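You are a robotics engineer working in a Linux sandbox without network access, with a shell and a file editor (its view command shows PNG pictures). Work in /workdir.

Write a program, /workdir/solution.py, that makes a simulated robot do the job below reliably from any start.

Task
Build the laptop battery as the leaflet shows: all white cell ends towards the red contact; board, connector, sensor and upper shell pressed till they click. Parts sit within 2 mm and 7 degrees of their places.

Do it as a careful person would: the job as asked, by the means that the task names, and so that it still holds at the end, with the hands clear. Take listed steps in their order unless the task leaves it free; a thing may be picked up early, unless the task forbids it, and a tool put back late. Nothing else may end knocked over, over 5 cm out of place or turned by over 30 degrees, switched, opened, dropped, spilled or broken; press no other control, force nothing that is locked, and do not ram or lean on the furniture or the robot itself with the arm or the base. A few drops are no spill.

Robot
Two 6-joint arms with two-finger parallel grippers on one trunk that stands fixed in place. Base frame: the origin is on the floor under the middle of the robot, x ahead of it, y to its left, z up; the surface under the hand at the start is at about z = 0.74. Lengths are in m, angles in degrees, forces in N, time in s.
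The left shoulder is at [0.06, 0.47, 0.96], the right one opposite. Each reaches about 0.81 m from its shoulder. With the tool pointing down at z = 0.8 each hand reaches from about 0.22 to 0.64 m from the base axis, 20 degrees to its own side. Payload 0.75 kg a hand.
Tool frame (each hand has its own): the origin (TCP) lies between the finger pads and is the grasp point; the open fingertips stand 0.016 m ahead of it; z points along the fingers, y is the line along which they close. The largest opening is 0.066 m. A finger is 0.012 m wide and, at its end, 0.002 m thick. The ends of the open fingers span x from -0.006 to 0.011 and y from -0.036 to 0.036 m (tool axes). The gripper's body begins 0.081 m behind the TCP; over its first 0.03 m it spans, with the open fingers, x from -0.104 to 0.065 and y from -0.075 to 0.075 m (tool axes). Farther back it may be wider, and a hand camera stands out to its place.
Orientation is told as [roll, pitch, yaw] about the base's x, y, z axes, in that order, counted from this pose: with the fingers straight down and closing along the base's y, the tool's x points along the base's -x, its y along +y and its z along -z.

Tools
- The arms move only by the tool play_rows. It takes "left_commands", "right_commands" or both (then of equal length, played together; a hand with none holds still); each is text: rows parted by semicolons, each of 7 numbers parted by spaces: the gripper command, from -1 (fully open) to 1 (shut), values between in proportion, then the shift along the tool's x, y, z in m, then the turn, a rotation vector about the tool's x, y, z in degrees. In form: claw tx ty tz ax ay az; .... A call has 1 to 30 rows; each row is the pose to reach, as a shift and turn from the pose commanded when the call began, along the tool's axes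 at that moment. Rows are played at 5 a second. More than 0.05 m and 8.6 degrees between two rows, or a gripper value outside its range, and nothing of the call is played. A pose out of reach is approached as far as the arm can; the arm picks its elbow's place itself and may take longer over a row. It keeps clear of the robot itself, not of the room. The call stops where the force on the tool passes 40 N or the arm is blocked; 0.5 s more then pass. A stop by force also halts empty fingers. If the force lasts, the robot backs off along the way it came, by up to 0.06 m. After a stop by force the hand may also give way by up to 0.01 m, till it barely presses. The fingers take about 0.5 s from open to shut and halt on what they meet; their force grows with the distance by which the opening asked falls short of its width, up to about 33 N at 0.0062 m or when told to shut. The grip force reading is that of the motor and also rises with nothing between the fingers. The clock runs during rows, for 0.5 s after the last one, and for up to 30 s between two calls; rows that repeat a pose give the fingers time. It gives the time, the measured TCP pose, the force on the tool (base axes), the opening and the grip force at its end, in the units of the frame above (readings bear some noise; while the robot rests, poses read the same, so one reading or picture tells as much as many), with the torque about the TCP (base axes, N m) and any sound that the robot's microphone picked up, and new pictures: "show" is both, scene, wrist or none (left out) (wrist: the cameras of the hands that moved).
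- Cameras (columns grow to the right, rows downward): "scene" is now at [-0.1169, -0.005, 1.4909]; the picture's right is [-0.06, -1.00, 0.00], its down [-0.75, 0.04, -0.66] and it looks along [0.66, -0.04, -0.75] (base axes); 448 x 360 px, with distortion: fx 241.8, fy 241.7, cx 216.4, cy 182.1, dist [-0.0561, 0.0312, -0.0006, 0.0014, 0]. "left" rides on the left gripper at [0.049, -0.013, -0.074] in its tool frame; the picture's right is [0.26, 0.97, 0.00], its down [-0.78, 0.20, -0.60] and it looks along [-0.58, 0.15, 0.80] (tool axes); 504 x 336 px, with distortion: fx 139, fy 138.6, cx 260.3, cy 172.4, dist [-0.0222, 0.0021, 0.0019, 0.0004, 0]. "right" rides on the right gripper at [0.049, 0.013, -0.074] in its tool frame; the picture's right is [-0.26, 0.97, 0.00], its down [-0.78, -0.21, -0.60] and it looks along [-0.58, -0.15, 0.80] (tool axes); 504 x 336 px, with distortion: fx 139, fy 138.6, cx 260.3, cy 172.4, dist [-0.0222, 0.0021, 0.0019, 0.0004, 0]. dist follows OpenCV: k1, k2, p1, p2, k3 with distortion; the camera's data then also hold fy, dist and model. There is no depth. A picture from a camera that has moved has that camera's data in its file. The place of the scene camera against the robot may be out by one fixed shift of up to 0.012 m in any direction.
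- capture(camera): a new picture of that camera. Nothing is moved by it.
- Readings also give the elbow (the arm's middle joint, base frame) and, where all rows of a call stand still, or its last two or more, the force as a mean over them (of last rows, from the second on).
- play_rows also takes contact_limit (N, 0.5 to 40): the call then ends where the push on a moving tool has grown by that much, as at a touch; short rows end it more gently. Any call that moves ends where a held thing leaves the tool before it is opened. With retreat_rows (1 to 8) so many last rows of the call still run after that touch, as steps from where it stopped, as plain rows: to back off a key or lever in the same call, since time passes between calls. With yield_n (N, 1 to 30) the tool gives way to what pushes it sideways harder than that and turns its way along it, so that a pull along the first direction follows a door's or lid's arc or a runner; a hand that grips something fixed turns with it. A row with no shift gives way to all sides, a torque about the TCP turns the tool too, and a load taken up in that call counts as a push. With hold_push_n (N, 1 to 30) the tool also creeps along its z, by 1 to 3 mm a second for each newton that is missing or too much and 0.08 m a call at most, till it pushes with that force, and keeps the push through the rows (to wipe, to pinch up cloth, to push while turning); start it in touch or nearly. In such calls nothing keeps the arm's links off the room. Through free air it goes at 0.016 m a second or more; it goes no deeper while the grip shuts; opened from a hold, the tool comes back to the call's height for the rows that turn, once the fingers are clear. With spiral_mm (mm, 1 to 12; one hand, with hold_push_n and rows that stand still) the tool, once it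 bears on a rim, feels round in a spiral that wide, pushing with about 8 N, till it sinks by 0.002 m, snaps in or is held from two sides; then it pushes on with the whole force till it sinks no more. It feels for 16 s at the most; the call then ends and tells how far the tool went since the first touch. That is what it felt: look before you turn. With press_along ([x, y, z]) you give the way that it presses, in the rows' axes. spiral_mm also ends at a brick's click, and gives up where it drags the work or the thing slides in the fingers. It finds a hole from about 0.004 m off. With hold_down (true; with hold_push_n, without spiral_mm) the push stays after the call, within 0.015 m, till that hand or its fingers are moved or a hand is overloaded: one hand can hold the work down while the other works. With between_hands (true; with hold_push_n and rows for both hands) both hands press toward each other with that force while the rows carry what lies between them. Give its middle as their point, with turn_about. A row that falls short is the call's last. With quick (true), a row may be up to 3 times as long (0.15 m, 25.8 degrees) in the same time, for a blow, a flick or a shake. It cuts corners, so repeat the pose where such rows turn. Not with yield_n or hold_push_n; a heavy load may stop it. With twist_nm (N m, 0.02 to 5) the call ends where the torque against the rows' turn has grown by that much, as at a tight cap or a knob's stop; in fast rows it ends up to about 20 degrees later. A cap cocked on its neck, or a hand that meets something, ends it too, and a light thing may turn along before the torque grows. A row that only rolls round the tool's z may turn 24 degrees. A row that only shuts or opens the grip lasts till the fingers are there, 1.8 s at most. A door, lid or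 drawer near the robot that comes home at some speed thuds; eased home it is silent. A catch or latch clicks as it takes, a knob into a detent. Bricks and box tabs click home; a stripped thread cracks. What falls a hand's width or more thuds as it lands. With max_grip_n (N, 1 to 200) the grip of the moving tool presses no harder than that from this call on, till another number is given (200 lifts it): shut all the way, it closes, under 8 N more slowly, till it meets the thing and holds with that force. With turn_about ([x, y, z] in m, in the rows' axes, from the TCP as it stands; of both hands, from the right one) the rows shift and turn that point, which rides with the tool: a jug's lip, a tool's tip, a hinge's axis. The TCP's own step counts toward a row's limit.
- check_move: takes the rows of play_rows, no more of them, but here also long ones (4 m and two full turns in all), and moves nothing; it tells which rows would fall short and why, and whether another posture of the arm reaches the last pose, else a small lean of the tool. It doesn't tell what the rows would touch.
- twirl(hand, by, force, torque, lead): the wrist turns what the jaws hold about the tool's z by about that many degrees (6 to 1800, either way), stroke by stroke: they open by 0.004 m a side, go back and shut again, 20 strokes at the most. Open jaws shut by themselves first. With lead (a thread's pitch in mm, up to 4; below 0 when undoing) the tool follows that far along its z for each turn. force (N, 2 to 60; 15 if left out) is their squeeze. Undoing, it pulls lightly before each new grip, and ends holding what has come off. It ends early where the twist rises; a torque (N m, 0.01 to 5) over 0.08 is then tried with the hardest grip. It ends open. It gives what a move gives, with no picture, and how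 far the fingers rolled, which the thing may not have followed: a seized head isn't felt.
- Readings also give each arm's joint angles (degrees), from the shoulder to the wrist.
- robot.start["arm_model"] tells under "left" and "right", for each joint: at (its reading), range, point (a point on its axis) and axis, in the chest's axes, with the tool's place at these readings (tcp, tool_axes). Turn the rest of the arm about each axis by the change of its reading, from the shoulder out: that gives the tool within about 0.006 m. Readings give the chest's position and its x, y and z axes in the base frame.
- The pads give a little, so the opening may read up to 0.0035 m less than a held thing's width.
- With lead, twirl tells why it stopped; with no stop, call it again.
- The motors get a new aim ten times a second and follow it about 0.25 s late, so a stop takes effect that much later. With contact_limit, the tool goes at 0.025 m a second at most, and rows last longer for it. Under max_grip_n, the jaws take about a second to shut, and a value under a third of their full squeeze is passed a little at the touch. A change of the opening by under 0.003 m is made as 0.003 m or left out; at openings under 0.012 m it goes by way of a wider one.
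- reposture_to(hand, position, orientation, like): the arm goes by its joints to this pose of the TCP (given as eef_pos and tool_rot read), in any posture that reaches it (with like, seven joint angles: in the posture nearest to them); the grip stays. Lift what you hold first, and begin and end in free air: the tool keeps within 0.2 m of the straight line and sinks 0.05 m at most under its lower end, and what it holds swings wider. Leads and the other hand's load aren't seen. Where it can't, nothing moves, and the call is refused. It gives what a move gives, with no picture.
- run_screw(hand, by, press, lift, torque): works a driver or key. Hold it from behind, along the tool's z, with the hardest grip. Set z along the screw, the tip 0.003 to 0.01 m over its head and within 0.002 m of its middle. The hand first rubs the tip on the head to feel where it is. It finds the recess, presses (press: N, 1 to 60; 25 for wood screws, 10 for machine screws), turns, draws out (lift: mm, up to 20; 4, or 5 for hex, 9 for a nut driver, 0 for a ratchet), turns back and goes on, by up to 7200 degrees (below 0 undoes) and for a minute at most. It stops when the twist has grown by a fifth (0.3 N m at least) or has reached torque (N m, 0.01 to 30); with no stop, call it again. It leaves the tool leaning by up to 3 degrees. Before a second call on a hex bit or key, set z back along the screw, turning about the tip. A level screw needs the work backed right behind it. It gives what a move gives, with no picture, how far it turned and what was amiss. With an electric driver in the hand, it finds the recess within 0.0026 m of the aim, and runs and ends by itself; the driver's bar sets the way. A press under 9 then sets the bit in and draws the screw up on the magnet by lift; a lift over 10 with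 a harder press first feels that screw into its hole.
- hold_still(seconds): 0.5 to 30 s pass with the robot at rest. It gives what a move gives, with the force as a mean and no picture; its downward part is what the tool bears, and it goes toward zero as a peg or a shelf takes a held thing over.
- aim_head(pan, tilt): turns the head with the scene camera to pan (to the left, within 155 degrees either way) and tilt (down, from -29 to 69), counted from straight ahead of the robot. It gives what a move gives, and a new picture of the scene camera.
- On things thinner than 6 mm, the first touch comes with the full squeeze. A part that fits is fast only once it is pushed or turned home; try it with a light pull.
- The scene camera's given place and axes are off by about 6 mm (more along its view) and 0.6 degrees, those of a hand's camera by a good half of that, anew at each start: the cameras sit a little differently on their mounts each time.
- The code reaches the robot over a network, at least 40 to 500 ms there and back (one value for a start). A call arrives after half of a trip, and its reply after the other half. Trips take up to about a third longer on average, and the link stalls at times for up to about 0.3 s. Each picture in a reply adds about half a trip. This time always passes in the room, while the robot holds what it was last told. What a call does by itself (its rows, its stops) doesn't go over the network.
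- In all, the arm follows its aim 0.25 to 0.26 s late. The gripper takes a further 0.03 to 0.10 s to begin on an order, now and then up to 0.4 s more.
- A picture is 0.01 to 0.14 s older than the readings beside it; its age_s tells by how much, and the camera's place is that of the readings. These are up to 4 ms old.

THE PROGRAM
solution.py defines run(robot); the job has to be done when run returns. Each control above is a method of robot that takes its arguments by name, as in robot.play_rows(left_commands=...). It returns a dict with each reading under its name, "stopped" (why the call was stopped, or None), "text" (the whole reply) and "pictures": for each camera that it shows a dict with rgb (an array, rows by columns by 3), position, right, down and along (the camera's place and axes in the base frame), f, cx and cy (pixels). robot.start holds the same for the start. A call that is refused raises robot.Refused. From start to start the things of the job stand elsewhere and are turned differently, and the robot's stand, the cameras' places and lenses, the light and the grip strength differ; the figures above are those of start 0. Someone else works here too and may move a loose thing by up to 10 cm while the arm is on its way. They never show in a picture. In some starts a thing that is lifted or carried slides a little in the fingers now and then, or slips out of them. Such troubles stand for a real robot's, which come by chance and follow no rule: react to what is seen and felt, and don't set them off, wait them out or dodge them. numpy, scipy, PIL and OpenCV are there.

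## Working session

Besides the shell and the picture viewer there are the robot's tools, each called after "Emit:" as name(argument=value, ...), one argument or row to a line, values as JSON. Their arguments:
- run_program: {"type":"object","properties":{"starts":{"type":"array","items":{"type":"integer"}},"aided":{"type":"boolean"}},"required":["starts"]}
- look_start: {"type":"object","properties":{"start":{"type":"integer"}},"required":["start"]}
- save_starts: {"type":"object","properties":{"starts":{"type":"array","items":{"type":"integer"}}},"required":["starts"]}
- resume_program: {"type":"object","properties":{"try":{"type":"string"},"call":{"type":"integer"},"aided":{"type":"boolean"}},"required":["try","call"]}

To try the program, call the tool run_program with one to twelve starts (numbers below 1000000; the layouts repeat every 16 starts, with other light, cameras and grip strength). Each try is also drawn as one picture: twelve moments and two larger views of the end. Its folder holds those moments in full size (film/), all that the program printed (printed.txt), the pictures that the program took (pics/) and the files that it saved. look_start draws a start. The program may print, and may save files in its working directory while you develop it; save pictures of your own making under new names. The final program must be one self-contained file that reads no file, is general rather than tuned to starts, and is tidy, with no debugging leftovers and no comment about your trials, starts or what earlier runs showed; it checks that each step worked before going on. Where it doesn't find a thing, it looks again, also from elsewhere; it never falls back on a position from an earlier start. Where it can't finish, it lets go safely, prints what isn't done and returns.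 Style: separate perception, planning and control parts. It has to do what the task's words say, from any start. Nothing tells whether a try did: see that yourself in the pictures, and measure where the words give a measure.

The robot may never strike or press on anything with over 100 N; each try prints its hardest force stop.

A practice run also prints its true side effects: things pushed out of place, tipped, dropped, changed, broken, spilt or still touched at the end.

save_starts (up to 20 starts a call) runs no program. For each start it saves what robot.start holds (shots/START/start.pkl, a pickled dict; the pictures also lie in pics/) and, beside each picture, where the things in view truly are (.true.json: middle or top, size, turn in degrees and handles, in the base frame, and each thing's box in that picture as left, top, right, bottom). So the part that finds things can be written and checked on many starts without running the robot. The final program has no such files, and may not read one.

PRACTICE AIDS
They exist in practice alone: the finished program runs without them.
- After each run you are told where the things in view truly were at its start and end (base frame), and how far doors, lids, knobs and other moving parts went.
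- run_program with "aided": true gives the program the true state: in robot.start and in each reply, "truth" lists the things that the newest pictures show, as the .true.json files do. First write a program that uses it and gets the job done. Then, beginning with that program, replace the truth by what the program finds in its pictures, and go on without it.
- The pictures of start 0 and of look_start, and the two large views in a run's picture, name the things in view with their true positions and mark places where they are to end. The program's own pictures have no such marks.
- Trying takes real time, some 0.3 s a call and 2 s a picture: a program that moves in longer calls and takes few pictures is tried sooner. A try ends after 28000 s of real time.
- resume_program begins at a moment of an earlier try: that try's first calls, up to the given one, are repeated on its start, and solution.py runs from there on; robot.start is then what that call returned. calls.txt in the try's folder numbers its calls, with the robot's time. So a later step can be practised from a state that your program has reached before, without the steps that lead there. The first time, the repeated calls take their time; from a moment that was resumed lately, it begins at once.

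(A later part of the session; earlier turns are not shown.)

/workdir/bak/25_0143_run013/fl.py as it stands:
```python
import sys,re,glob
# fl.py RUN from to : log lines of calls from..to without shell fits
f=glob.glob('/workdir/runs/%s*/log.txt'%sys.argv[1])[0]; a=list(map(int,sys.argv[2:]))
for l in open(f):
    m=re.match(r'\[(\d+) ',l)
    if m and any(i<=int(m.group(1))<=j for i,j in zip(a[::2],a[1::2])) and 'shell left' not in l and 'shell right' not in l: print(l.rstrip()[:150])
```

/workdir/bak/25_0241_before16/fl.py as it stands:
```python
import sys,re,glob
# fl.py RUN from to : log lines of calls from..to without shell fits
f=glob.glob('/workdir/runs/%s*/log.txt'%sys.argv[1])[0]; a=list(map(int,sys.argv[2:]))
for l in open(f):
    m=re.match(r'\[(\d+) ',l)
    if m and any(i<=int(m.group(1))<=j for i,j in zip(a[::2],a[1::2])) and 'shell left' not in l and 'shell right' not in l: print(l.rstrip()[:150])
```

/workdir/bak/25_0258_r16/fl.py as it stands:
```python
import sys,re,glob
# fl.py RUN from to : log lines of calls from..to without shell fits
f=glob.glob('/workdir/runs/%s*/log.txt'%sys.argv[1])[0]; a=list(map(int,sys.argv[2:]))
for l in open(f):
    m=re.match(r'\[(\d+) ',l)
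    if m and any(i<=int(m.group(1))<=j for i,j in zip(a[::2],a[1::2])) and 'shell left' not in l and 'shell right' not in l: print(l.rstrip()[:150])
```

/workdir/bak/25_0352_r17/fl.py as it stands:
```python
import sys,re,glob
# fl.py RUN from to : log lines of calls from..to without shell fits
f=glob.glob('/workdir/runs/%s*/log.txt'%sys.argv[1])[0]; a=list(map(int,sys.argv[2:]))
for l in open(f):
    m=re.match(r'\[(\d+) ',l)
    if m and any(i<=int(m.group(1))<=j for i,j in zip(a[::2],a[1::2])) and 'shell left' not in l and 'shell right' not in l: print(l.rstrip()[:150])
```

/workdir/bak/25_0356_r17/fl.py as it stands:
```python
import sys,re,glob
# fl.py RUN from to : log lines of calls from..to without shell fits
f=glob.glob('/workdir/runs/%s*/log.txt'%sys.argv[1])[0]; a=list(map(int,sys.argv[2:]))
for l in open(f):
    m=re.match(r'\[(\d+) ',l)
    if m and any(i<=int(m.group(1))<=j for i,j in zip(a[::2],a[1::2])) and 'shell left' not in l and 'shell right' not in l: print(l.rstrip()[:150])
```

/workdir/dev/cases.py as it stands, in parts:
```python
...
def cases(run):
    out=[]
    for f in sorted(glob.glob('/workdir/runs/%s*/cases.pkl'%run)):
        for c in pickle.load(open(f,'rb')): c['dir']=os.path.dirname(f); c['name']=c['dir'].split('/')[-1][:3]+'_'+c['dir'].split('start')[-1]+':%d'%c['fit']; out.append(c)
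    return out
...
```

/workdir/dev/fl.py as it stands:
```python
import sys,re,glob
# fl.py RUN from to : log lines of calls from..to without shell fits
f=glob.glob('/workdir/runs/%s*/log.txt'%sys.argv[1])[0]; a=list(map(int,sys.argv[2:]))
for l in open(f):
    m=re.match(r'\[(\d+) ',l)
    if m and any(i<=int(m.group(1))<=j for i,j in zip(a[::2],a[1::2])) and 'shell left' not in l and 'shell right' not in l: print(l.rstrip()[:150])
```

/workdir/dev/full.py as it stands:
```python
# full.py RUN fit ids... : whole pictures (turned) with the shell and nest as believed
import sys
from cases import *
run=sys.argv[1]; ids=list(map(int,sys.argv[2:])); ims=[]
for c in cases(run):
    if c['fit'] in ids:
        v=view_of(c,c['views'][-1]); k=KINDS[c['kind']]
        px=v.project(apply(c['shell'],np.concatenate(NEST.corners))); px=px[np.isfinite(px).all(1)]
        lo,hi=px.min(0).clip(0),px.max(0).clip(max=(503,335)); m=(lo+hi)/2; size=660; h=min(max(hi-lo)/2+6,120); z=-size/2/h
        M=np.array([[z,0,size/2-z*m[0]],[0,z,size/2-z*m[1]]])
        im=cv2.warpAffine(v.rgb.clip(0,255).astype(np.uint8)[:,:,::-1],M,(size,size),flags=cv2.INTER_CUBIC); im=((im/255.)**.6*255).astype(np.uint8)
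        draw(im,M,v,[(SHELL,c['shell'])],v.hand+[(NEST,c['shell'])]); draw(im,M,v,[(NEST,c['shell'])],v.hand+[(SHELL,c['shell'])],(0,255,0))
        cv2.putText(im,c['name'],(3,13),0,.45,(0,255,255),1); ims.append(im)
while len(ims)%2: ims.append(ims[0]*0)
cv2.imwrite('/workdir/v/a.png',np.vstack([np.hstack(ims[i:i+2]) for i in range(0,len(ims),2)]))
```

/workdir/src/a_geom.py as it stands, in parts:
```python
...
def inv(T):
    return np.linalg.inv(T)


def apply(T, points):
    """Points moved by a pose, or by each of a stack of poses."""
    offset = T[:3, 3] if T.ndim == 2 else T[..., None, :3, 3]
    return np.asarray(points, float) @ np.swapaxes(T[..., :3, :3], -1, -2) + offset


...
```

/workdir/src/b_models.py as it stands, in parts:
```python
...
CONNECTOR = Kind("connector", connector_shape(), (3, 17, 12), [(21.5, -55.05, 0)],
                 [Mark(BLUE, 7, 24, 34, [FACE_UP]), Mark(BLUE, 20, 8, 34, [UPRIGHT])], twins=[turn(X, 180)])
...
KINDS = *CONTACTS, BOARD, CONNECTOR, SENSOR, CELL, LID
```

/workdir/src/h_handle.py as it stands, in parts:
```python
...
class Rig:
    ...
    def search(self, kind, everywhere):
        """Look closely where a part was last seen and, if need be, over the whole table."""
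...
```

View /workdir/v/a.png

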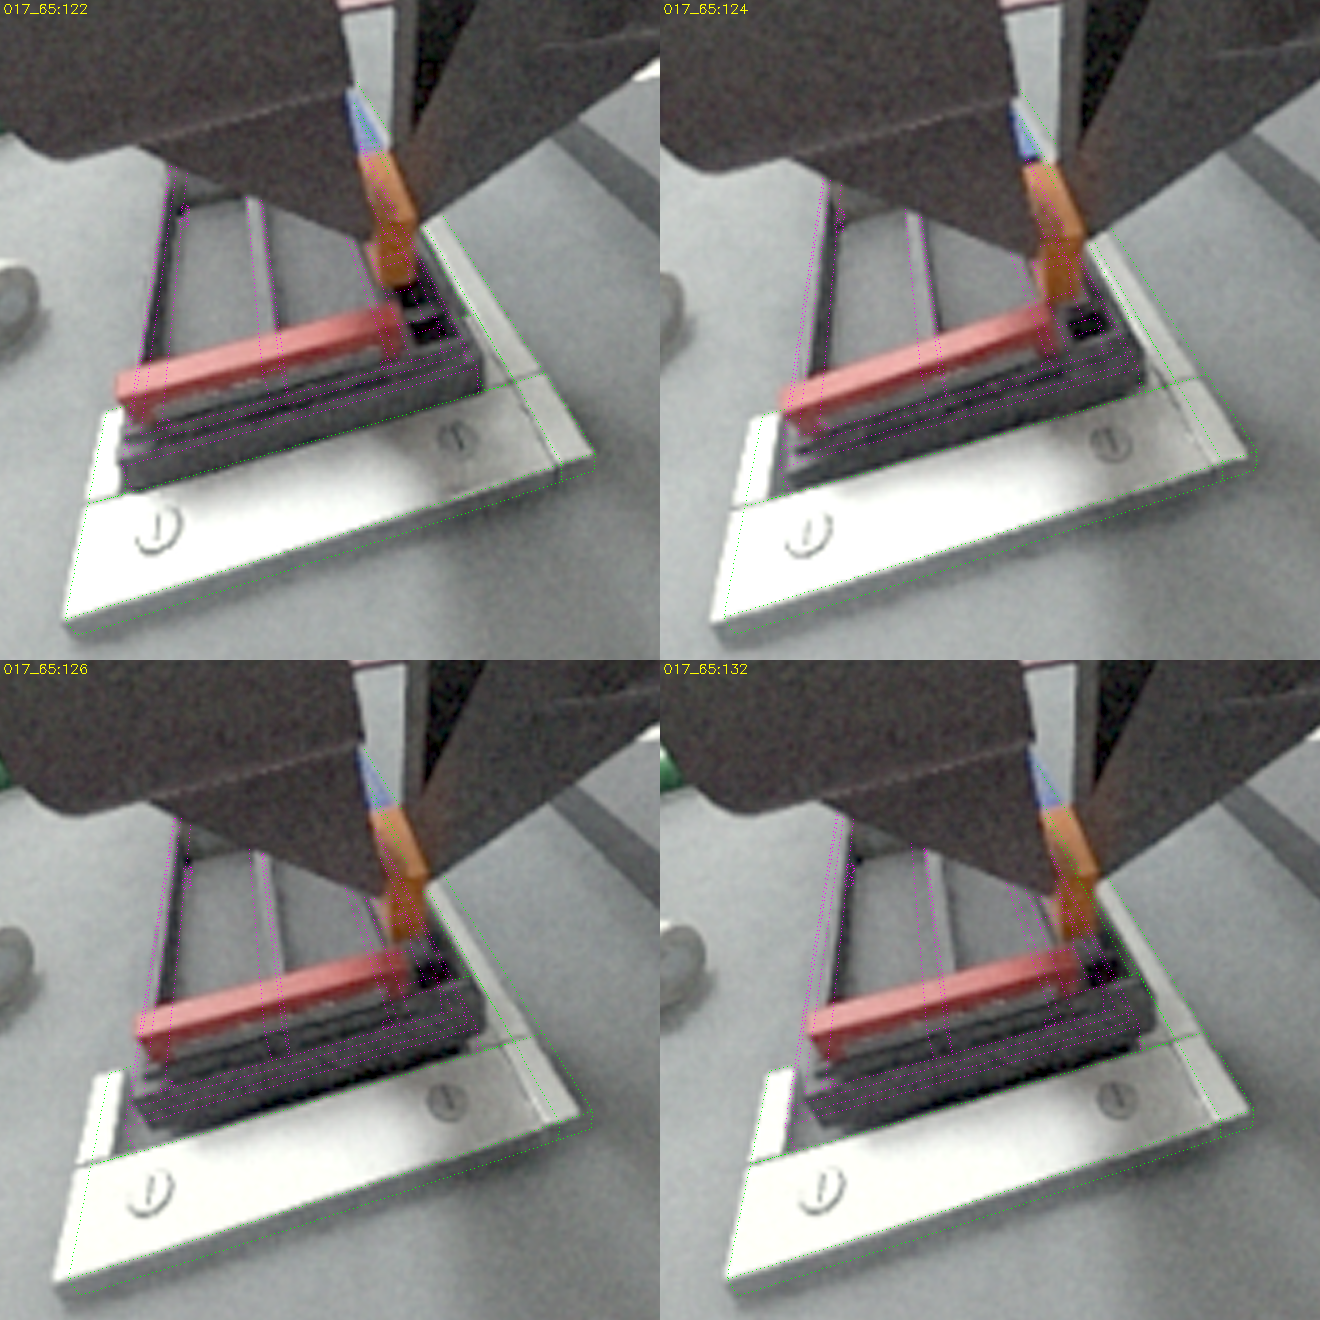

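```bash
cd /workdir; sed -n '295,304p' runs/017_start65/calls.txt | cut -c1-700; ls dev; python3 dev/fl.py 017_start67 273 330 | grep -v "pins\|press " | cut -c1-150 | head -70
```

```text
295 674.0 s play_rows
296 675.2 s play_rows
297 677.1 s play_rows
298 678.3 s play_rows
299 680.1 s play_rows
300 682.0 s play_rows
301 683.1 s play_rows
302 684.2 s play_rows
303 686.0 s play_rows
304 687.1 s play_rows
arm1.pkl
arm1.py
arm2.pkl
arm2.py
arm3.py
ba0.pkl
ba0.py
base.py
bloom1.py
board1.py
build
cases.py
cell1.py
cell2.py
cell3.py
det1.py
e1.py
e2.py
e3.py
e4.py
e5.py
e6.py
e7.py
ed.py
ex.py
fing0.py
fing1.pkl
fing1.py
fits.py
fl.py
full.py
kin0.py
lib.py
look.py
minus1.py
mont.py
nest1.py
parts1.py
plan1.py
pres1.py
pres2.py
pres3.py
pres4.py
py
reach1.py
revs.py
roll1.py
save
sens1.py
shell1.pkl
shell2.pkl
shell3.py
shell4.pkl
shell4.py
shellfit.py
shellfit2.py
sl.py
slip1.py
steps.py
stiff.py
stops.py
t.py
tilt1.py
tilt2.py
trace.py
trunk.py
trunk2.py
xj.py
z1.py
[273 582]  fit 105 held connector agr 0.15 len 151 [0.8 0.2 0.4 -1.0 0.4 0.6] share 0.25 [0.0 -37.9]
[273 582]    truth held err [0.0 -0.7 1.3] tool [-0.5 -0.1 -1.4] start off 2.2 tilt 53
[273 582] plan connector 1.2 (right,False) [392.0 2.3 829.3]
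[275 589]  fit 107 held connector agr 0.34 len 150 [0.4 0.1 0.4 -0.2 1.6 -0.8] share 0.46 [0.0 -48.8]
[275 589]    truth held err [-0.1 -0.2 1.9] tool [0.4 -0.1 -1.8] start off 2.1 tilt 11
[276 592]  fit 109 held connector agr 0.35 len 149 [0.4 -0.0 0.1 0.4 -0.8 -0.2] share 0.47 [0.0]
[276 592]    truth held err [0.2 0.6 0.9] tool [0.8 0.2 -0.7] start off 1.1 tilt 9
[280 596] hover toe 12.1 heel 17.9 back 2.7 across 0.6
[281 598] dip toe 5.0 heel 10.9 back 0.7 across 0.9 wanted 1.7
[282 599] slide toe 5.0 heel 11.0 back -0.4 across 1.0
[283 601] heel toe 5.1 heel 8.7 back -0.4 across 1.2
[284 602] slide toe 4.6 heel 10.3 back -0.2 across 1.1
[285 603] heel toe 4.8 heel 8.2 back -0.7 across 1.4
[286 604] slide toe 5.8 heel 11.5 back -1.7 across 0.6
[287 606] heel toe 5.3 heel 8.2 back -3.2 across 1.7
[289 608]  fit 111 held connector agr 0.35 len 154 [0.8 -0.1 -0.1 1.0 3.5 -0.5] share 0.41 [0.0]
[289 608]    truth held err [0.4 0.4 -0.4] tool [0.2 0.4 0.5] start off 1.6 tilt 20
[290 610] hover toe 12.5 heel 18.4 back 2.4 across 0.5
[291 612] dip toe 10.1 heel 16.5 back 7.4 across 2.5 wanted 1.7
[293 614]  fit 113 held connector agr 0.37 len 157 [0.5 -0.0 -0.1 0.2 1.4 0.0] share 0.39 [0.0]
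[293 614]    truth held err [-0.1 -0.2 0.3] tool [-0.1 -0.1 -0.3] start off 0.8 tilt 16
[296 618] hover toe 12.0 heel 17.9 back 2.5 across 0.9
[297 620] dip toe 4.0 heel 9.8 back 0.0 across 0.6 wanted 1.7
[298 621] slide toe 4.2 heel 9.9 back -0.7 across 0.7
[299 622] heel toe 5.3 heel 8.7 back -0.6 across 1.0
[300 623] slide toe 4.7 heel 10.3 back -1.3 across 1.0
[301 625] heel toe 4.9 heel 8.1 back -1.4 across 1.3
[302 626] slide toe 5.1 heel 10.4 back -1.6 across 1.2
[303 627] heel toe 5.0 heel 7.9 back -2.3 across 1.3
[305 630]  fit 115 held connector agr 0.36 len 159 [0.1 -0.1 -0.3 0.2 2.5 -0.2] share 0.40 [0.0]
[305 630]    truth held err [0.4 0.6 -0.5] tool [0.5 0.4 0.6] start off 1.4 tilt 20
[308 633] hover toe 12.3 heel 18.2 back 2.4 across -0.2
[309 635] dip toe 3.4 heel 9.5 back 5.1 across 0.8 wanted 1.7
[310 636] slide toe 4.4 heel 10.3 back -0.4 across 1.0
[311 638] heel toe 4.9 heel 8.3 back -0.7 across 1.1
[312 639] slide toe 5.1 heel 10.8 back -1.3 across 0.7
[313 640] heel toe 5.1 heel 8.3 back -1.8 across 0.9
[314 642] slide toe 5.4 heel 10.8 back -1.7 across 0.8
[315 643] heel toe 9.0 heel 11.9 back -3.1 across 2.0
[317 645]  fit 117 held connector agr 0.37 len 161 [0.1 0.0 -0.2 -0.1 1.8 0.1] share 0.38 [0.0]
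[317 645]    truth held err [0.8 0.1 0.0] tool [0.1 0.8 -0.0] start off 0.9 tilt 19
[321 650] hover toe 12.9 heel 18.9 back 2.9 across 0.7
[322 652] dip toe 10.3 heel 16.6 back 5.7 across 3.9 wanted 1.7
[324 654]  fit 119 held connector agr 0.38 len 162 [-0.2 -0.0 -0.1 0.2 2.1 0.3] share 0.46 [0.0]
[324 654]    truth held err [0.7 0.1 0.5] tool [0.2 0.7 -0.5] start off 0.7 tilt 17
[328 659] hover toe 12.6 heel 18.6 back 3.8 across 1.5
[329 660] dip toe 10.4 heel 16.6 back 4.7 across 2.6 wanted 1.7
```

```bash
cd /workdir; python3 dev/fl.py 017_start67 214 232 | grep -v "pins" | cut -c1-150 | head -40; grep "shell \(left\|right\)" runs/017_start67/log.txt | sed -n '/\[21[0-9] /,/\[345 /p' | head -14
```

```text
[214 464]  fit 83 held control board agr 0.42 len 599 [0.0 0.1 -0.3 -0.2 0.2 -0.1] share 0.78 [0.0]
[214 464]    truth held err [-0.5 0.3 -0.7] tool [0.3 0.8 0.1] start off 0.8 tilt 61
[214 464] plan control board 0.7 (left,False) [364.5 35.3 830.3]
[215 469]  fit 85 held control board agr 0.31 len 593 [-0.0 0.1 0.3 -0.3 -0.8 0.4] share 0.56 [0.0]
[215 469]    truth held err [0.7 -1.1 -0.9] tool [-1.0 0.7 1.0] start off 1.4 tilt 5
[216 471]  fit 87 held control board agr 0.30 len 581 [-0.0 -0.0 0.1 0.5 -0.3 0.0] share 0.52 [0.0]
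[216 471]    truth held err [0.9 -0.8 -0.8] tool [-0.8 0.9 0.9] start off 1.4 tilt 4
[216 471] hover toe 12.3 heel 20.0 back 1.7 across 0.4
[217 474] dip toe 0.8 heel 8.0 back 2.7 across 0.9 wanted 0.7
[218 475] slide toe 0.7 heel 7.2 back 0.3 across 0.9
[219 476] heel toe 0.3 heel 4.5 back 0.1 across 0.7
[220 478] level toe 1.0 heel 1.0 back -0.1 across 1.0
[221 479]  fit 89 held control board agr 0.23 len 507 [0.1 -0.0 0.0 0.2 -0.6 -0.0] share 0.53 [0.0]
[221 479]    truth held err [-0.1 -0.7 -0.4] tool [-0.7 -0.1 0.4] start off 0.9 tilt 0
[221 479] down toe -0.0 heel 1.1 back -0.2 across 0.4
[222 481] press 6 reads 14 [-0.3 -0.1 -0.2]
[223 482] press 8 reads 14 [-0.5 -0.4 -0.4]
[224 483] press 10 reads 17 [-1.0 -0.5 -0.5]
[225 484] SOUND ['heard: snap']
[225 484] press 12 reads 16 [-0.7 -0.6 -1.5]
[229 489]  fit 91 lying control board agr 0.25 len 762 [0.0 -0.2 0.0 -0.0 -0.2 0.0] share 0.49 [0.0]
[229 489]    truth lying err [-0.5 -0.2 1.1] tool [-0.2 -0.5 -1.1] start off 1.2 tilt 0
[229 489] review control board [0.1 -0.2 1.1 0.0 -0.2 1.0] True True
[229 489] === STEP 5 connector cpu 73
[229 489] plan connector 6.2 (right,False) (left,True) [277.5 -15.0 743.0]
[231 498]  fit 92 lying connector agr 0.37 len 188 [0.8 -0.3 1.1 -0.1 -1.5 -2.9] share 0.81 [0.0 0.0]
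[231 498]    truth lying err [0.3 -0.3 1.1] tool [0.2 -0.1 -1.2] start off 0.5 tilt 90
[231 498]  fit 93 lying battery cell agr 0.57 len 171 [0.1 -0.4 -0.1 1.0 -0.2 -0.3] share 0.82 [0.0 -137.5]
[231 498]    truth lying err [-0.6 -0.9 0.2] tool [-0.0 -1.1 -0.2] start off 0.9 tilt 0
[232 500]  fit 94 lying connector agr 0.38 len 408 [0.3 0.1 0.1 -0.1 -0.6 -0.0] share 0.85 [0.0 0.0]
[232 500]    truth lying err [0.6 -0.2 1.2] tool [0.1 0.3 -1.3] start off 1.2 tilt 90
[215 469]  fit 84 shell left agr 0.43 len 2443 [-1.4 0.1 0.4 0.1 0.7 -0.9]
[216 471]  fit 86 shell left agr 0.49 len 2485 [0.9 0.1 -0.2 -0.0 0.0 -0.0]
[221 479]  fit 88 shell left agr 0.48 len 2611 [0.4 -0.7 0.8 0.7 0.1 0.5]
[229 489]  fit 90 shell left agr 0.39 len 3360 [1.3 -1.0 0.1 -0.0 -0.1 -0.4]
[275 589]  fit 106 shell right agr 0.38 len 2597 [-0.2 0.1 0.4 0.2 -0.8 0.1]
[276 592]  fit 108 shell right agr 0.41 len 2598 [0.5 -1.1 0.9 0.6 -0.3 0.0]
[289 608]  fit 110 shell right agr 0.34 len 2507 [0.1 1.0 0.9 0.6 -0.5 0.1]
[293 614]  fit 112 shell right agr 0.39 len 2424 [-1.1 -1.3 -0.3 0.9 -0.6 0.1]
[305 630]  fit 114 shell right agr 0.36 len 2528 [-0.1 0.6 1.0 0.5 -0.5 -0.2]
[317 645]  fit 116 shell right agr 0.36 len 2541 [0.0 0.8 0.6 0.3 -0.5 -0.2]
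[324 654]  fit 118 shell right agr 0.37 len 2564 [0.6 -0.2 0.3 0.3 0.2 -0.3]
[331 663]  fit 120 shell right agr 0.40 len 2491 [-1.3 -1.2 -0.2 0.5 -0.4 0.1]
[341 677]  fit 122 shell right agr 0.41 len 2499 [-0.3 -0.0 0.6 0.6 -0.3 -0.2]
[348 686]  fit 124 shell right agr 0.35 len 2602 [0.7 1.3 0.3 0.3 -0.3 -0.0]
```

```bash
cd /workdir; dev/py dev/full.py 017_start67 91 109 111 119 && echo ok
```

```text
ok
```

View /workdir/v/a.png

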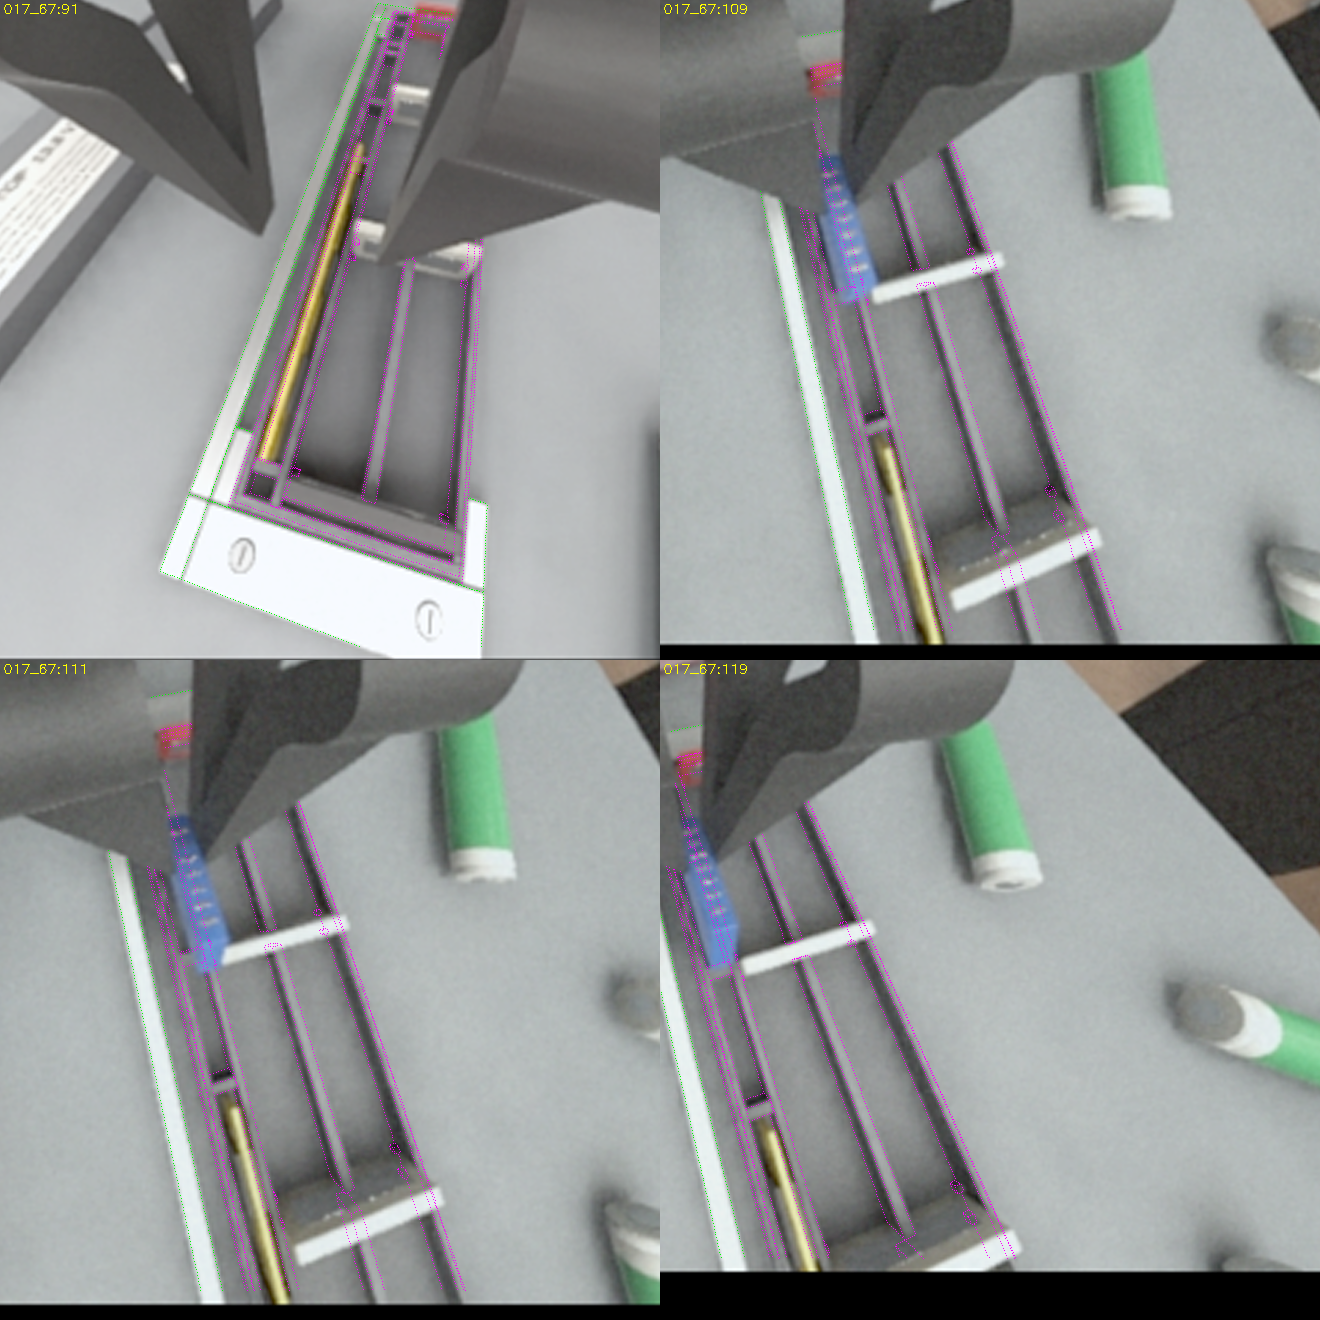

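```bash
cd /workdir; cat > dev/t.py <<'E'
from cases import *
for run,lo,hi in ('017_start67',92,150),('017_start75',0,999):
    for c in cases(run):
        if KINDS[c['kind']] is CONNECTOR and lo<=c['fit']<=hi and c['true']:
            t=c['true']; T=inv(c['shell'])@c['T']; rv=Rotation.from_matrix(T[:3,:3]).as_euler('xyz',degrees=True)
            print(c['name'],c['tag'],'true',apply(inv(c['shell']),t['at']).round(1),'yaw',t['yaw'],'tilt',t['tilt'],'est',T[:3,3].round(1),rv.round(1),len(c['twins']))
print(t)
E
dev/py dev/t.py; python3 dev/fl.py 017_start75 283 316 | grep "pins\|connector" | cut -c1-150
```

```text
017_67:92 lying true [-157.  -82.    3.] yaw -45.0 tilt 90 est [-156.7  -82.3    4.1] [-51.5  88.4  -6.3] 2
017_67:94 lying true [-157.  -82.    3.] yaw -45.0 tilt 90 est [-156.4  -82.2    4.2] [-53.4  87.8  -8.3] 2
017_67:95 held true [-158.  -81.   27.] yaw -46.0 tilt 91 est [-157.7  -81.3   27.7] [-61.8  86.8 -17. ] 2
017_67:96 held true [-32. -41.  92.] yaw -28.0 tilt 144 est [-31.4 -41.1  92.7] [-18.8  29.6  49.7] 2
017_67:97 offered true [-31. -41.  95.] yaw -28.0 tilt 144 est [-30.9 -39.7  96.9] [158.8  32.   52.9] 2
017_67:98 held true [-45. -79. 107.] yaw -72.0 tilt 108 est [-44.8 -78.9 107.3] [-135.9   63.9   58.4] 2
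017_67:99 offered true [-46. -80. 108.] yaw -72.0 tilt 108 est [-40.  -77.8 109.9] [-132.3   63.4   63. ] 2
017_67:100 offered true [-46. -80. 108.] yaw -72.0 tilt 108 est [-39.3 -78.5 109.6] [-129.5   63.3   65.9] 2
017_67:101 held true [-46. -79. 110.] yaw -72.0 tilt 108 est [-46.9 -78.4 110. ] [-132.9   63.9   61.7] 2
017_67:102 held true [-43. -66.  91.] yaw -84.0 tilt 53 est [-44.2 -64.9  91.4] [ -52.5    2.7 -177.5] 2
017_67:103 offered true [-44. -65.  89.] yaw -84.0 tilt 53 est [-43.6 -65.3  90.2] [ -53.7    2.5 -177.5] 2
017_67:104 offered true [-44. -65.  89.] yaw -84.0 tilt 53 est [-43.7 -65.   89.9] [ -54.2    2.6 -177.5] 2
017_67:105 held true [-43. -64.  88.] yaw -84.0 tilt 53 est [-43.  -64.7  89.3] [ -53.8    1.7 -177.2] 2
017_67:107 held true [ 23. -54.  43.] yaw 91.0 tilt 11 est [ 22.9 -54.2  44.9] [11.3 -0.8  0.9] 2
017_67:109 held true [ 21. -54.  29.] yaw 90.0 tilt 9 est [ 21.2 -53.4  29.9] [9.1 0.3 0.2] 1
017_67:111 held true [ 20. -54.  33.] yaw 90.0 tilt 20 est [ 20.4 -53.6  32.6] [13.4  0.8  0.9] 1
017_67:113 held true [ 21. -55.  31.] yaw 89.0 tilt 16 est [ 20.9 -55.2  31.3] [11.3  0.2  0.4] 1
017_67:115 held true [ 20. -55.  31.] yaw 89.0 tilt 20 est [ 20.4 -54.4  30.5] [12.1  0.6  0.3] 1
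017_67:117 held true [ 20. -55.  32.] yaw 89.0 tilt 19 est [ 20.8 -54.9  32. ] [11.7  0.1 -0.1] 1
017_67:119 held true [ 21. -56.  28.] yaw 89.0 tilt 17 est [ 21.7 -55.9  28.5] [11.7  0.6 -0.1] 1
017_67:121 held true [ 21. -56.  32.] yaw 89.0 tilt 15 est [ 21.2 -55.9  32.5] [12.1 -0.4 -0.4] 1
017_67:123 held true [ 20. -55.  30.] yaw 90.0 tilt 3 est [ 20.7 -54.3  30.8] [ 6.9  0.5 -0.4] 1
017_67:125 held true [ 21. -56.  31.] yaw 90.0 tilt 6 est [ 21.9 -55.   31. ] [ 8.1  0.2 -0.1] 1
017_67:127 held true [ 20. -57.  30.] yaw 90.0 tilt 7 est [ 20.  -57.   29.9] [ 6.8 -0.6 -0.1] 1
017_67:128 held true [ -66. -121.   34.] yaw 99.0 tilt 5 est [ -65.4 -121.6   34.9] [3.4 0.8 9. ] 1
017_67:129 lying true [ -66. -123.   12.] yaw 99.0 tilt 0 est [ -65.3 -123.1   12.9] [-0.3  0.   8.8] 1
017_67:130 lying true [ -66. -123.   12.] yaw 99.0 tilt 0 est [ -74.7 -125.4    4.2] [-14.  -89.7  23.6] 1
017_67:131 lying true [ -66. -123.   12.] yaw 99.0 tilt 0 est [ -58.9 -124.9    3.6] [ 179.8   89.9 -172.1] 1
017_67:132 lying true [ -66. -123.   12.] yaw 99.0 tilt 0 est [ -66.4 -122.7   13.1] [-0.2 -0.9  8.9] 1
017_67:133 lying true [ -66. -123.   12.] yaw 99.0 tilt 0 est [ -66.5 -122.8   13.2] [-0.2 -1.   9.3] 1
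017_67:134 held true [ -64. -125.   40.] yaw 99.0 tilt 1 est [ -64.8 -125.4   41.3] [-0.6 -0.7  9.4] 1
017_67:136 held true [ 23. -50.  39.] yaw 90.0 tilt 9 est [ 22.3 -49.6  40.5] [-9.7 -0.3  0.4] 1
017_67:138 held true [ 22. -56.  30.] yaw 90.0 tilt 10 est [ 21.4 -55.8  30.7] [-10.5  -0.5  -0.2] 1
017_67:140 held true [ 20. -56.  31.] yaw 90.0 tilt 8 est [ 20.5 -57.   31.3] [-9.5 -0.7 -0.1] 1
017_67:142 held true [ 22. -55.  31.] yaw 91.0 tilt 12 est [ 23.8 -55.9  30.4] [-10.1   0.7   0.2] 1
017_67:144 held true [ 20. -54.  33.] yaw 90.0 tilt 9 est [ 19.8 -55.4  32.1] [-10.1  -0.2  -0.2] 1
017_67:146 held true [ 20. -53.  32.] yaw 91.0 tilt 7 est [ 19.7 -54.2  30.9] [-8.5 -0.4  0.2] 1
017_67:148 held true [ 23. -55.  33.] yaw 91.0 tilt 8 est [ 20.9 -55.3  32.9] [-9.3  0.1 -0.1] 1
017_67:150 held true [ 25. -55.  32.] yaw 91.0 tilt 8 est [ 21.3 -56.   31.8] [-9.9 -0.8 -0.2] 1
017_75:102 lying true [-75. 114.   3.] yaw 65.0 tilt 90 est [-74.5 114.3   2.7] [ 18.8  89.7 173.2] 2
017_75:104 lying true [-75. 114.   3.] yaw 65.0 tilt 90 est [-74.4 114.    2.9] [  43.1   89.6 -162.5] 2
017_75:105 held true [-72. 112.  30.] yaw 64.0 tilt 89 est [-71.3 112.4  28.8] [  77.6   89.4 -128.3] 2
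017_75:106 held true [-93. -69.  92.] yaw -164.0 tilt 111 est [-93.6 -68.   91. ] [ -28.7   63.1 -100.1] 2
017_75:107 offered true [-94. -68.  92.] yaw -164.0 tilt 111 est [-93.1 -66.7  91.2] [ -30.    64.3 -100.5] 2
017_75:108 offered true [-94. -68.  93.] yaw -164.0 tilt 111 est [-93.4 -67.8  92.1] [ -31.9   64.9 -102. ] 2
017_75:109 held true [-94. -67.  92.] yaw -164.0 tilt 112 est [-93.7 -67.   92. ] [ -30.3   65.6 -100.4] 2
017_75:111 held true [ 23. -59.  45.] yaw -91.0 tilt 169 est [ 23.9 -58.5  44.5] [10.9 -0.2 -1.1] 2
017_75:113 held true [ 21. -56.  32.] yaw -90.0 tilt 171 est [ 21.9 -55.3  31.3] [ 9.4 -0.5 -0.1] 1
017_75:115 held true [ 21. -56.  14.] yaw -90.0 tilt 179 est [ 21.3 -54.7  13.4] [ 0.  -1.1 -0.1] 1
017_75:117 lying true [ 21. -56.  14.] yaw -90.0 tilt 180 est [ 21.7 -55.3  13.5] [-0.  -0.4 -0. ] 1
017_75:119 lying true [ 21. -56.  14.] yaw -90.0 tilt 180 est [ 22.1 -55.3  13.9] [-0.1 -0.4 -0.3] 1
017_75:121 lying true [ 21. -55.  14.] yaw -90.0 tilt 180 est [ 22.1 -54.9  14.3] [-0.9  0.1 -0.5] 1
017_75:123 lying true [ 21. -55.  14.] yaw -90.0 tilt 180 est [ 22.3 -54.7  14.7] [-0.9  0.1 -0.7] 1
017_75:125 lying true [ 21. -55.  14.] yaw -90.0 tilt 180 est [ 22.4 -54.5  15.6] [-1.3 -0.  -0.9] 1
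017_75:127 lying true [ 21. -55.  14.] yaw -90.0 tilt 180 est [ 22.6 -54.4  16. ] [-1.4 -0.  -1.2] 1
017_75:129 lying true [ 21. -55.  14.] yaw -90.0 tilt 180 est [ 22.5 -54.3  15.9] [-1.1 -0.4 -0.7] 1
{'name': 'connector', 'centre': [0.519, 0.005, 0.754], 'size': [0.034, 0.006, 0.024], 'yaw': -90.0, 'tilt': 180, 'foot_top_z': [0.742, 0.766], 'at': array([519.,   9., 754.])}
[283 539] === STEP 5 connector cpu 70
[283 539] plan connector 6.2 (left,False) (right,True) [422.5 177.5 743.0]
[284 547]  fit 102 lying connector agr 0.51 len 155 [1.0 0.8 -0.3 0.0 0.3 -1.6] share 0.91 [0.0 0.0]
[285 549]  fit 104 lying connector agr 0.48 len 339 [0.1 -0.3 0.2 -0.2 0.0 -0.0] share 0.84 [0.0 0.0]
[294 560]  fit 105 held connector agr 0.46 len 197 [-2.4 0.1 -0.4 0.6 0.2 -0.3] share 0.75 [0.0 0.0]
[294 560] plan connector 5.6 (left,False) (right,True) [426.7 176.4 768.8]
[296 566]  fit 106 held connector agr 0.35 len 188 [-0.3 0.0 0.3 0.1 1.1 -0.1] share 0.75 [0.0 0.0]
[298 572]  fit 107 offered connector agr 0.35 len 460 [0.6 1.3 0.3 1.3 0.4 0.8] share 0.53 [0.0 0.0]
[299 574]  fit 108 offered connector agr 0.33 len 976 [-0.3 -1.1 0.9 0.7 0.7 0.2] share 0.54 [0.0 0.0]
[312 593]  fit 109 held connector agr 0.27 len 143 [0.0 -0.0 0.1 -0.9 -0.4 -0.4] share 0.53 [0.0 0.0]
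[312 593] plan connector 2.9 (right,False) [404.3 -3.0 832.0]
[313 597]  fit 111 held connector agr 0.25 len 137 [-0.2 -0.0 -0.0 0.6 -0.7 0.4] share 0.66 [0.0 0.0]
[314 600]  fit 113 held connector agr 0.21 len 140 [0.1 -0.0 -0.1 0.1 0.1 -0.1] share 0.64 [0.0]
```

```bash
cd /workdir; cat > dev/t.py <<'E'
import re,glob
for f in sorted(glob.glob('/workdir/runs/01[5-7]*/log.txt')):
    k=-1; out={4:[],5:[],6:[]}; err=0
    for l in open(f):
        m=re.search(r'=== STEP (\d+)',l)
        if m: k=int(m.group(1))
        if k not in out: continue
        v=[float(x) for x in re.findall(r'-?\d+\.\d',l)]
        if 'truth held' in l: err=v[2]
        w=l.split()[2]
        if w=='dip': out[k].append('d%.1f'%(v[0]-err))
        if w=='heel': out[k].append('h%.1f/%.1f'%(v[0]-err,v[1]-err))
        if w=='down': out[k].append('DN%.1f/%.1f'%(v[0]-err,v[1]-err))
        if 'snap' in l: out[k].append('*')
    print(f.split('/')[-2][:3],f.split('start')[-1][:2],' | '.join(' '.join(o[:7]) for o in out.values()))
E
python3 dev/t.py; grep -n "def pins_seen" -A32 src/d_detect.py
```

```text
016 48  |  | 
016 50 d5.7 d1.5 h0.5/4.1 DN1.0/1.0 * | d6.3 h6.5/10.0 h5.5/8.7 DN4.0/4.0 * | d3.2 h2.8/5.6 DN0.9/1.0 *
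016 54 d5.2 h1.4/5.2 DN1.9/2.0 * | d8.8 d8.2 d8.2 d4.0 h4.2/7.6 DN3.9/4.0 * | d4.8 h4.7/7.5 DN0.9/1.0 *
016 57 d2.0 h1.8/5.5 DN0.9/1.1 * | d8.5 d8.3 d7.9 d6.4 d3.3 h6.3/9.7 h5.6/8.7 | d4.3 h2.8/5.6 DN1.0/1.0 *
017 64 d2.2 h2.3/6.1 DN1.8/0.1 * | d2.3 h3.5/6.9 DN3.7/4.3 DN1.9/2.0 * | d4.9 h4.6/7.3 DN1.9/2.0 *
017 65 d0.6 h1.4/4.6 DN2.2/-0.4 * | d8.8 d3.0 h5.7/9.0 h4.7/8.0 DN3.9/4.0 * | d7.7 d14.8 d14.1 d14.2 d13.6 d14.1 d7.8
017 67 d1.6 h1.1/5.3 DN0.4/1.5 * | d4.1 h4.2/7.8 h3.9/7.3 h4.4/7.3 d10.5 d3.7 h5.0/8.4 | 
017 68 d1.7 h1.3/5.1 DN-0.4/2.3 * | d2.4 d6.2 d2.1 h3.1/6.4 h3.3/6.5 h3.5/6.4 d7.7 | d8.3 d8.8 d4.6 h5.0/7.7 DN0.8/1.1 *
017 69 d0.5 h1.2/4.8 DN1.9/-0.1 DN1.7/0.3 DN1.7/0.2 * | d9.4 d8.7 d10.0 d9.5 d8.0 d7.6 d5.0 | d9.7 d9.0 d3.9 h5.7/8.2 DN0.9/1.0 *
017 71 d1.0 h0.9/4.5 DN2.6/-0.7 * | d3.0 h3.7/7.2 DN4.7/5.2 * DN0.9/1.1 | d4.7 h2.3/5.1 DN0.9/1.0 *
017 72 d-0.2 h0.0/4.0 DN0.8/1.0 * | d4.3 h7.9/11.2 h8.0/11.0 h8.0/10.8 d3.8 h4.7/8.3 h7.1/10.2 | d4.2 h5.1/7.6 DN0.8/1.0 *
017 74 d5.4 d5.2 d-1.5 h-0.2/4.2 DN-0.3/2.3 * | d2.7 h4.7/8.2 h3.8/7.0 DN4.0/3.9 DN4.0/3.9 * | d2.2 h2.0/4.7 DN1.0/0.9 *
017 75 d7.0 d2.9 h2.3/6.3 DN2.1/1.8 * | d2.5 h0.9/4.2 DN-0.1/-0.1 | d9.2 d4.0 h2.1/4.8 DN1.0/0.8 *
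017 76 d1.4 h0.2/4.0 DN1.6/0.4 * | d4.8 h5.2/8.6 h7.8/11.0 h8.5/11.5 d2.5 h3.4/6.8 DN4.1/3.7 | d9.3 d3.2 h8.4/11.1 h7.8/10.4 d4.2 h7.8/10.5 h7.2/9.7
017 78 d1.2 h0.6/4.5 DN0.5/1.3 * | d3.0 h4.9/8.5 h3.9/7.2 DN4.9/5.0 DN1.0/1.0 * | d9.8 d6.4 h5.9/8.6 d6.7 h7.4/10.1 h6.9/9.4 d8.8
017 79 d2.4 h2.3/6.1 DN1.7/4.2 DN2.8/3.0 * | d4.8 h7.4/11.0 h4.6/7.9 h6.2/9.3 d4.1 h4.1/7.7 h3.9/7.1 | d7.3 h7.3/9.9 h7.1/9.5 d9.0 d5.1 h8.5/11.1 d9.8
74:def pins_seen(view, T, others):
75-    """How much a picture speaks for a connector's pins being on the side that its pose says:
76-    their stripes are looked for on both sides."""
77-    eye, along, total = view.pose[:3, 3], np.arange(-14, 14.1, 0.5), 0.0
78-    for side in 1, -1:
79-        points = apply(T, level(np.array([-1.0, 0, 1]), along, side * CONNECTOR.half[2]))
80-        facing = side * T[:3, 2] @ unit(eye - points[1].mean(0))
81-        pixels = view.project(points[1])
82-        shown = view.inside(pixels) & (cast(others, eye, points[1] - eye)[0] > 1)
83-        period = PIN_PITCH * np.linalg.norm(np.diff(pixels, axis=0), axis=1).mean() / 0.5
84-        if facing > 0.4 and shown.sum() > 24 and period > 3.8:
85-            colours = np.log(sample(view, view.rgb, points).mean(0)[shown] + 12)
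86-            warmth = colours[:, 0] - colours[:, 2]
87-            warmth -= np.polyval(np.polyfit(along[shown], warmth, 2), along[shown])
88-            swing_seen = 2 * abs(warmth @ np.exp(2j * np.pi * along[shown] / PIN_PITCH)) / shown.sum()
89-            share = swing_seen / (0.3 * np.exp(-16 / period ** 2))
90-            note("  pins side %d facing %.2f shown %d period %.1f swing %.3f share %.2f" % (side, facing, shown.sum(), period, swing_seen, share))  #dev
91-            total += side * np.clip(3 * share - 1, -1, 1) * facing * shown.mean() * period
92-    return total
93-
94-
95-def find_shell(view):
96-    """The pose of the lower shell by its looks from above, and how well they match."""
97-    step, eye = 3.0, view.pose[:3, 3]
98-    xs, ys = np.arange(180, 820, step), np.arange(-620, 620, step)
99-    plan = sample(view, view.rgb, level(xs, ys, TABLE_Z + 5))
100-    patch = level(np.arange(-49, 50, 1.0), np.arange(-139, 140, 1.0), TABLE_Z + 5)
101-    best = -1.0, None
102-    for yaw in (0, -6, 6, 180):
103-        rays = (patch + 450 * X - eye).reshape(-1, 3)
104-        T = shift(450, 0, TABLE_Z) @ turn(Z, yaw)
105-        looks = cast([(SHELL, T), (NEST, T)], eye, rays)[1].reshape(patch.shape).astype(np.float32)
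106-        looks = cv2.resize(cv2.GaussianBlur(looks, (0, 0), 3), None, fx=1 / step, fy=1 / step, interpolation=cv2.INTER_AREA)
```

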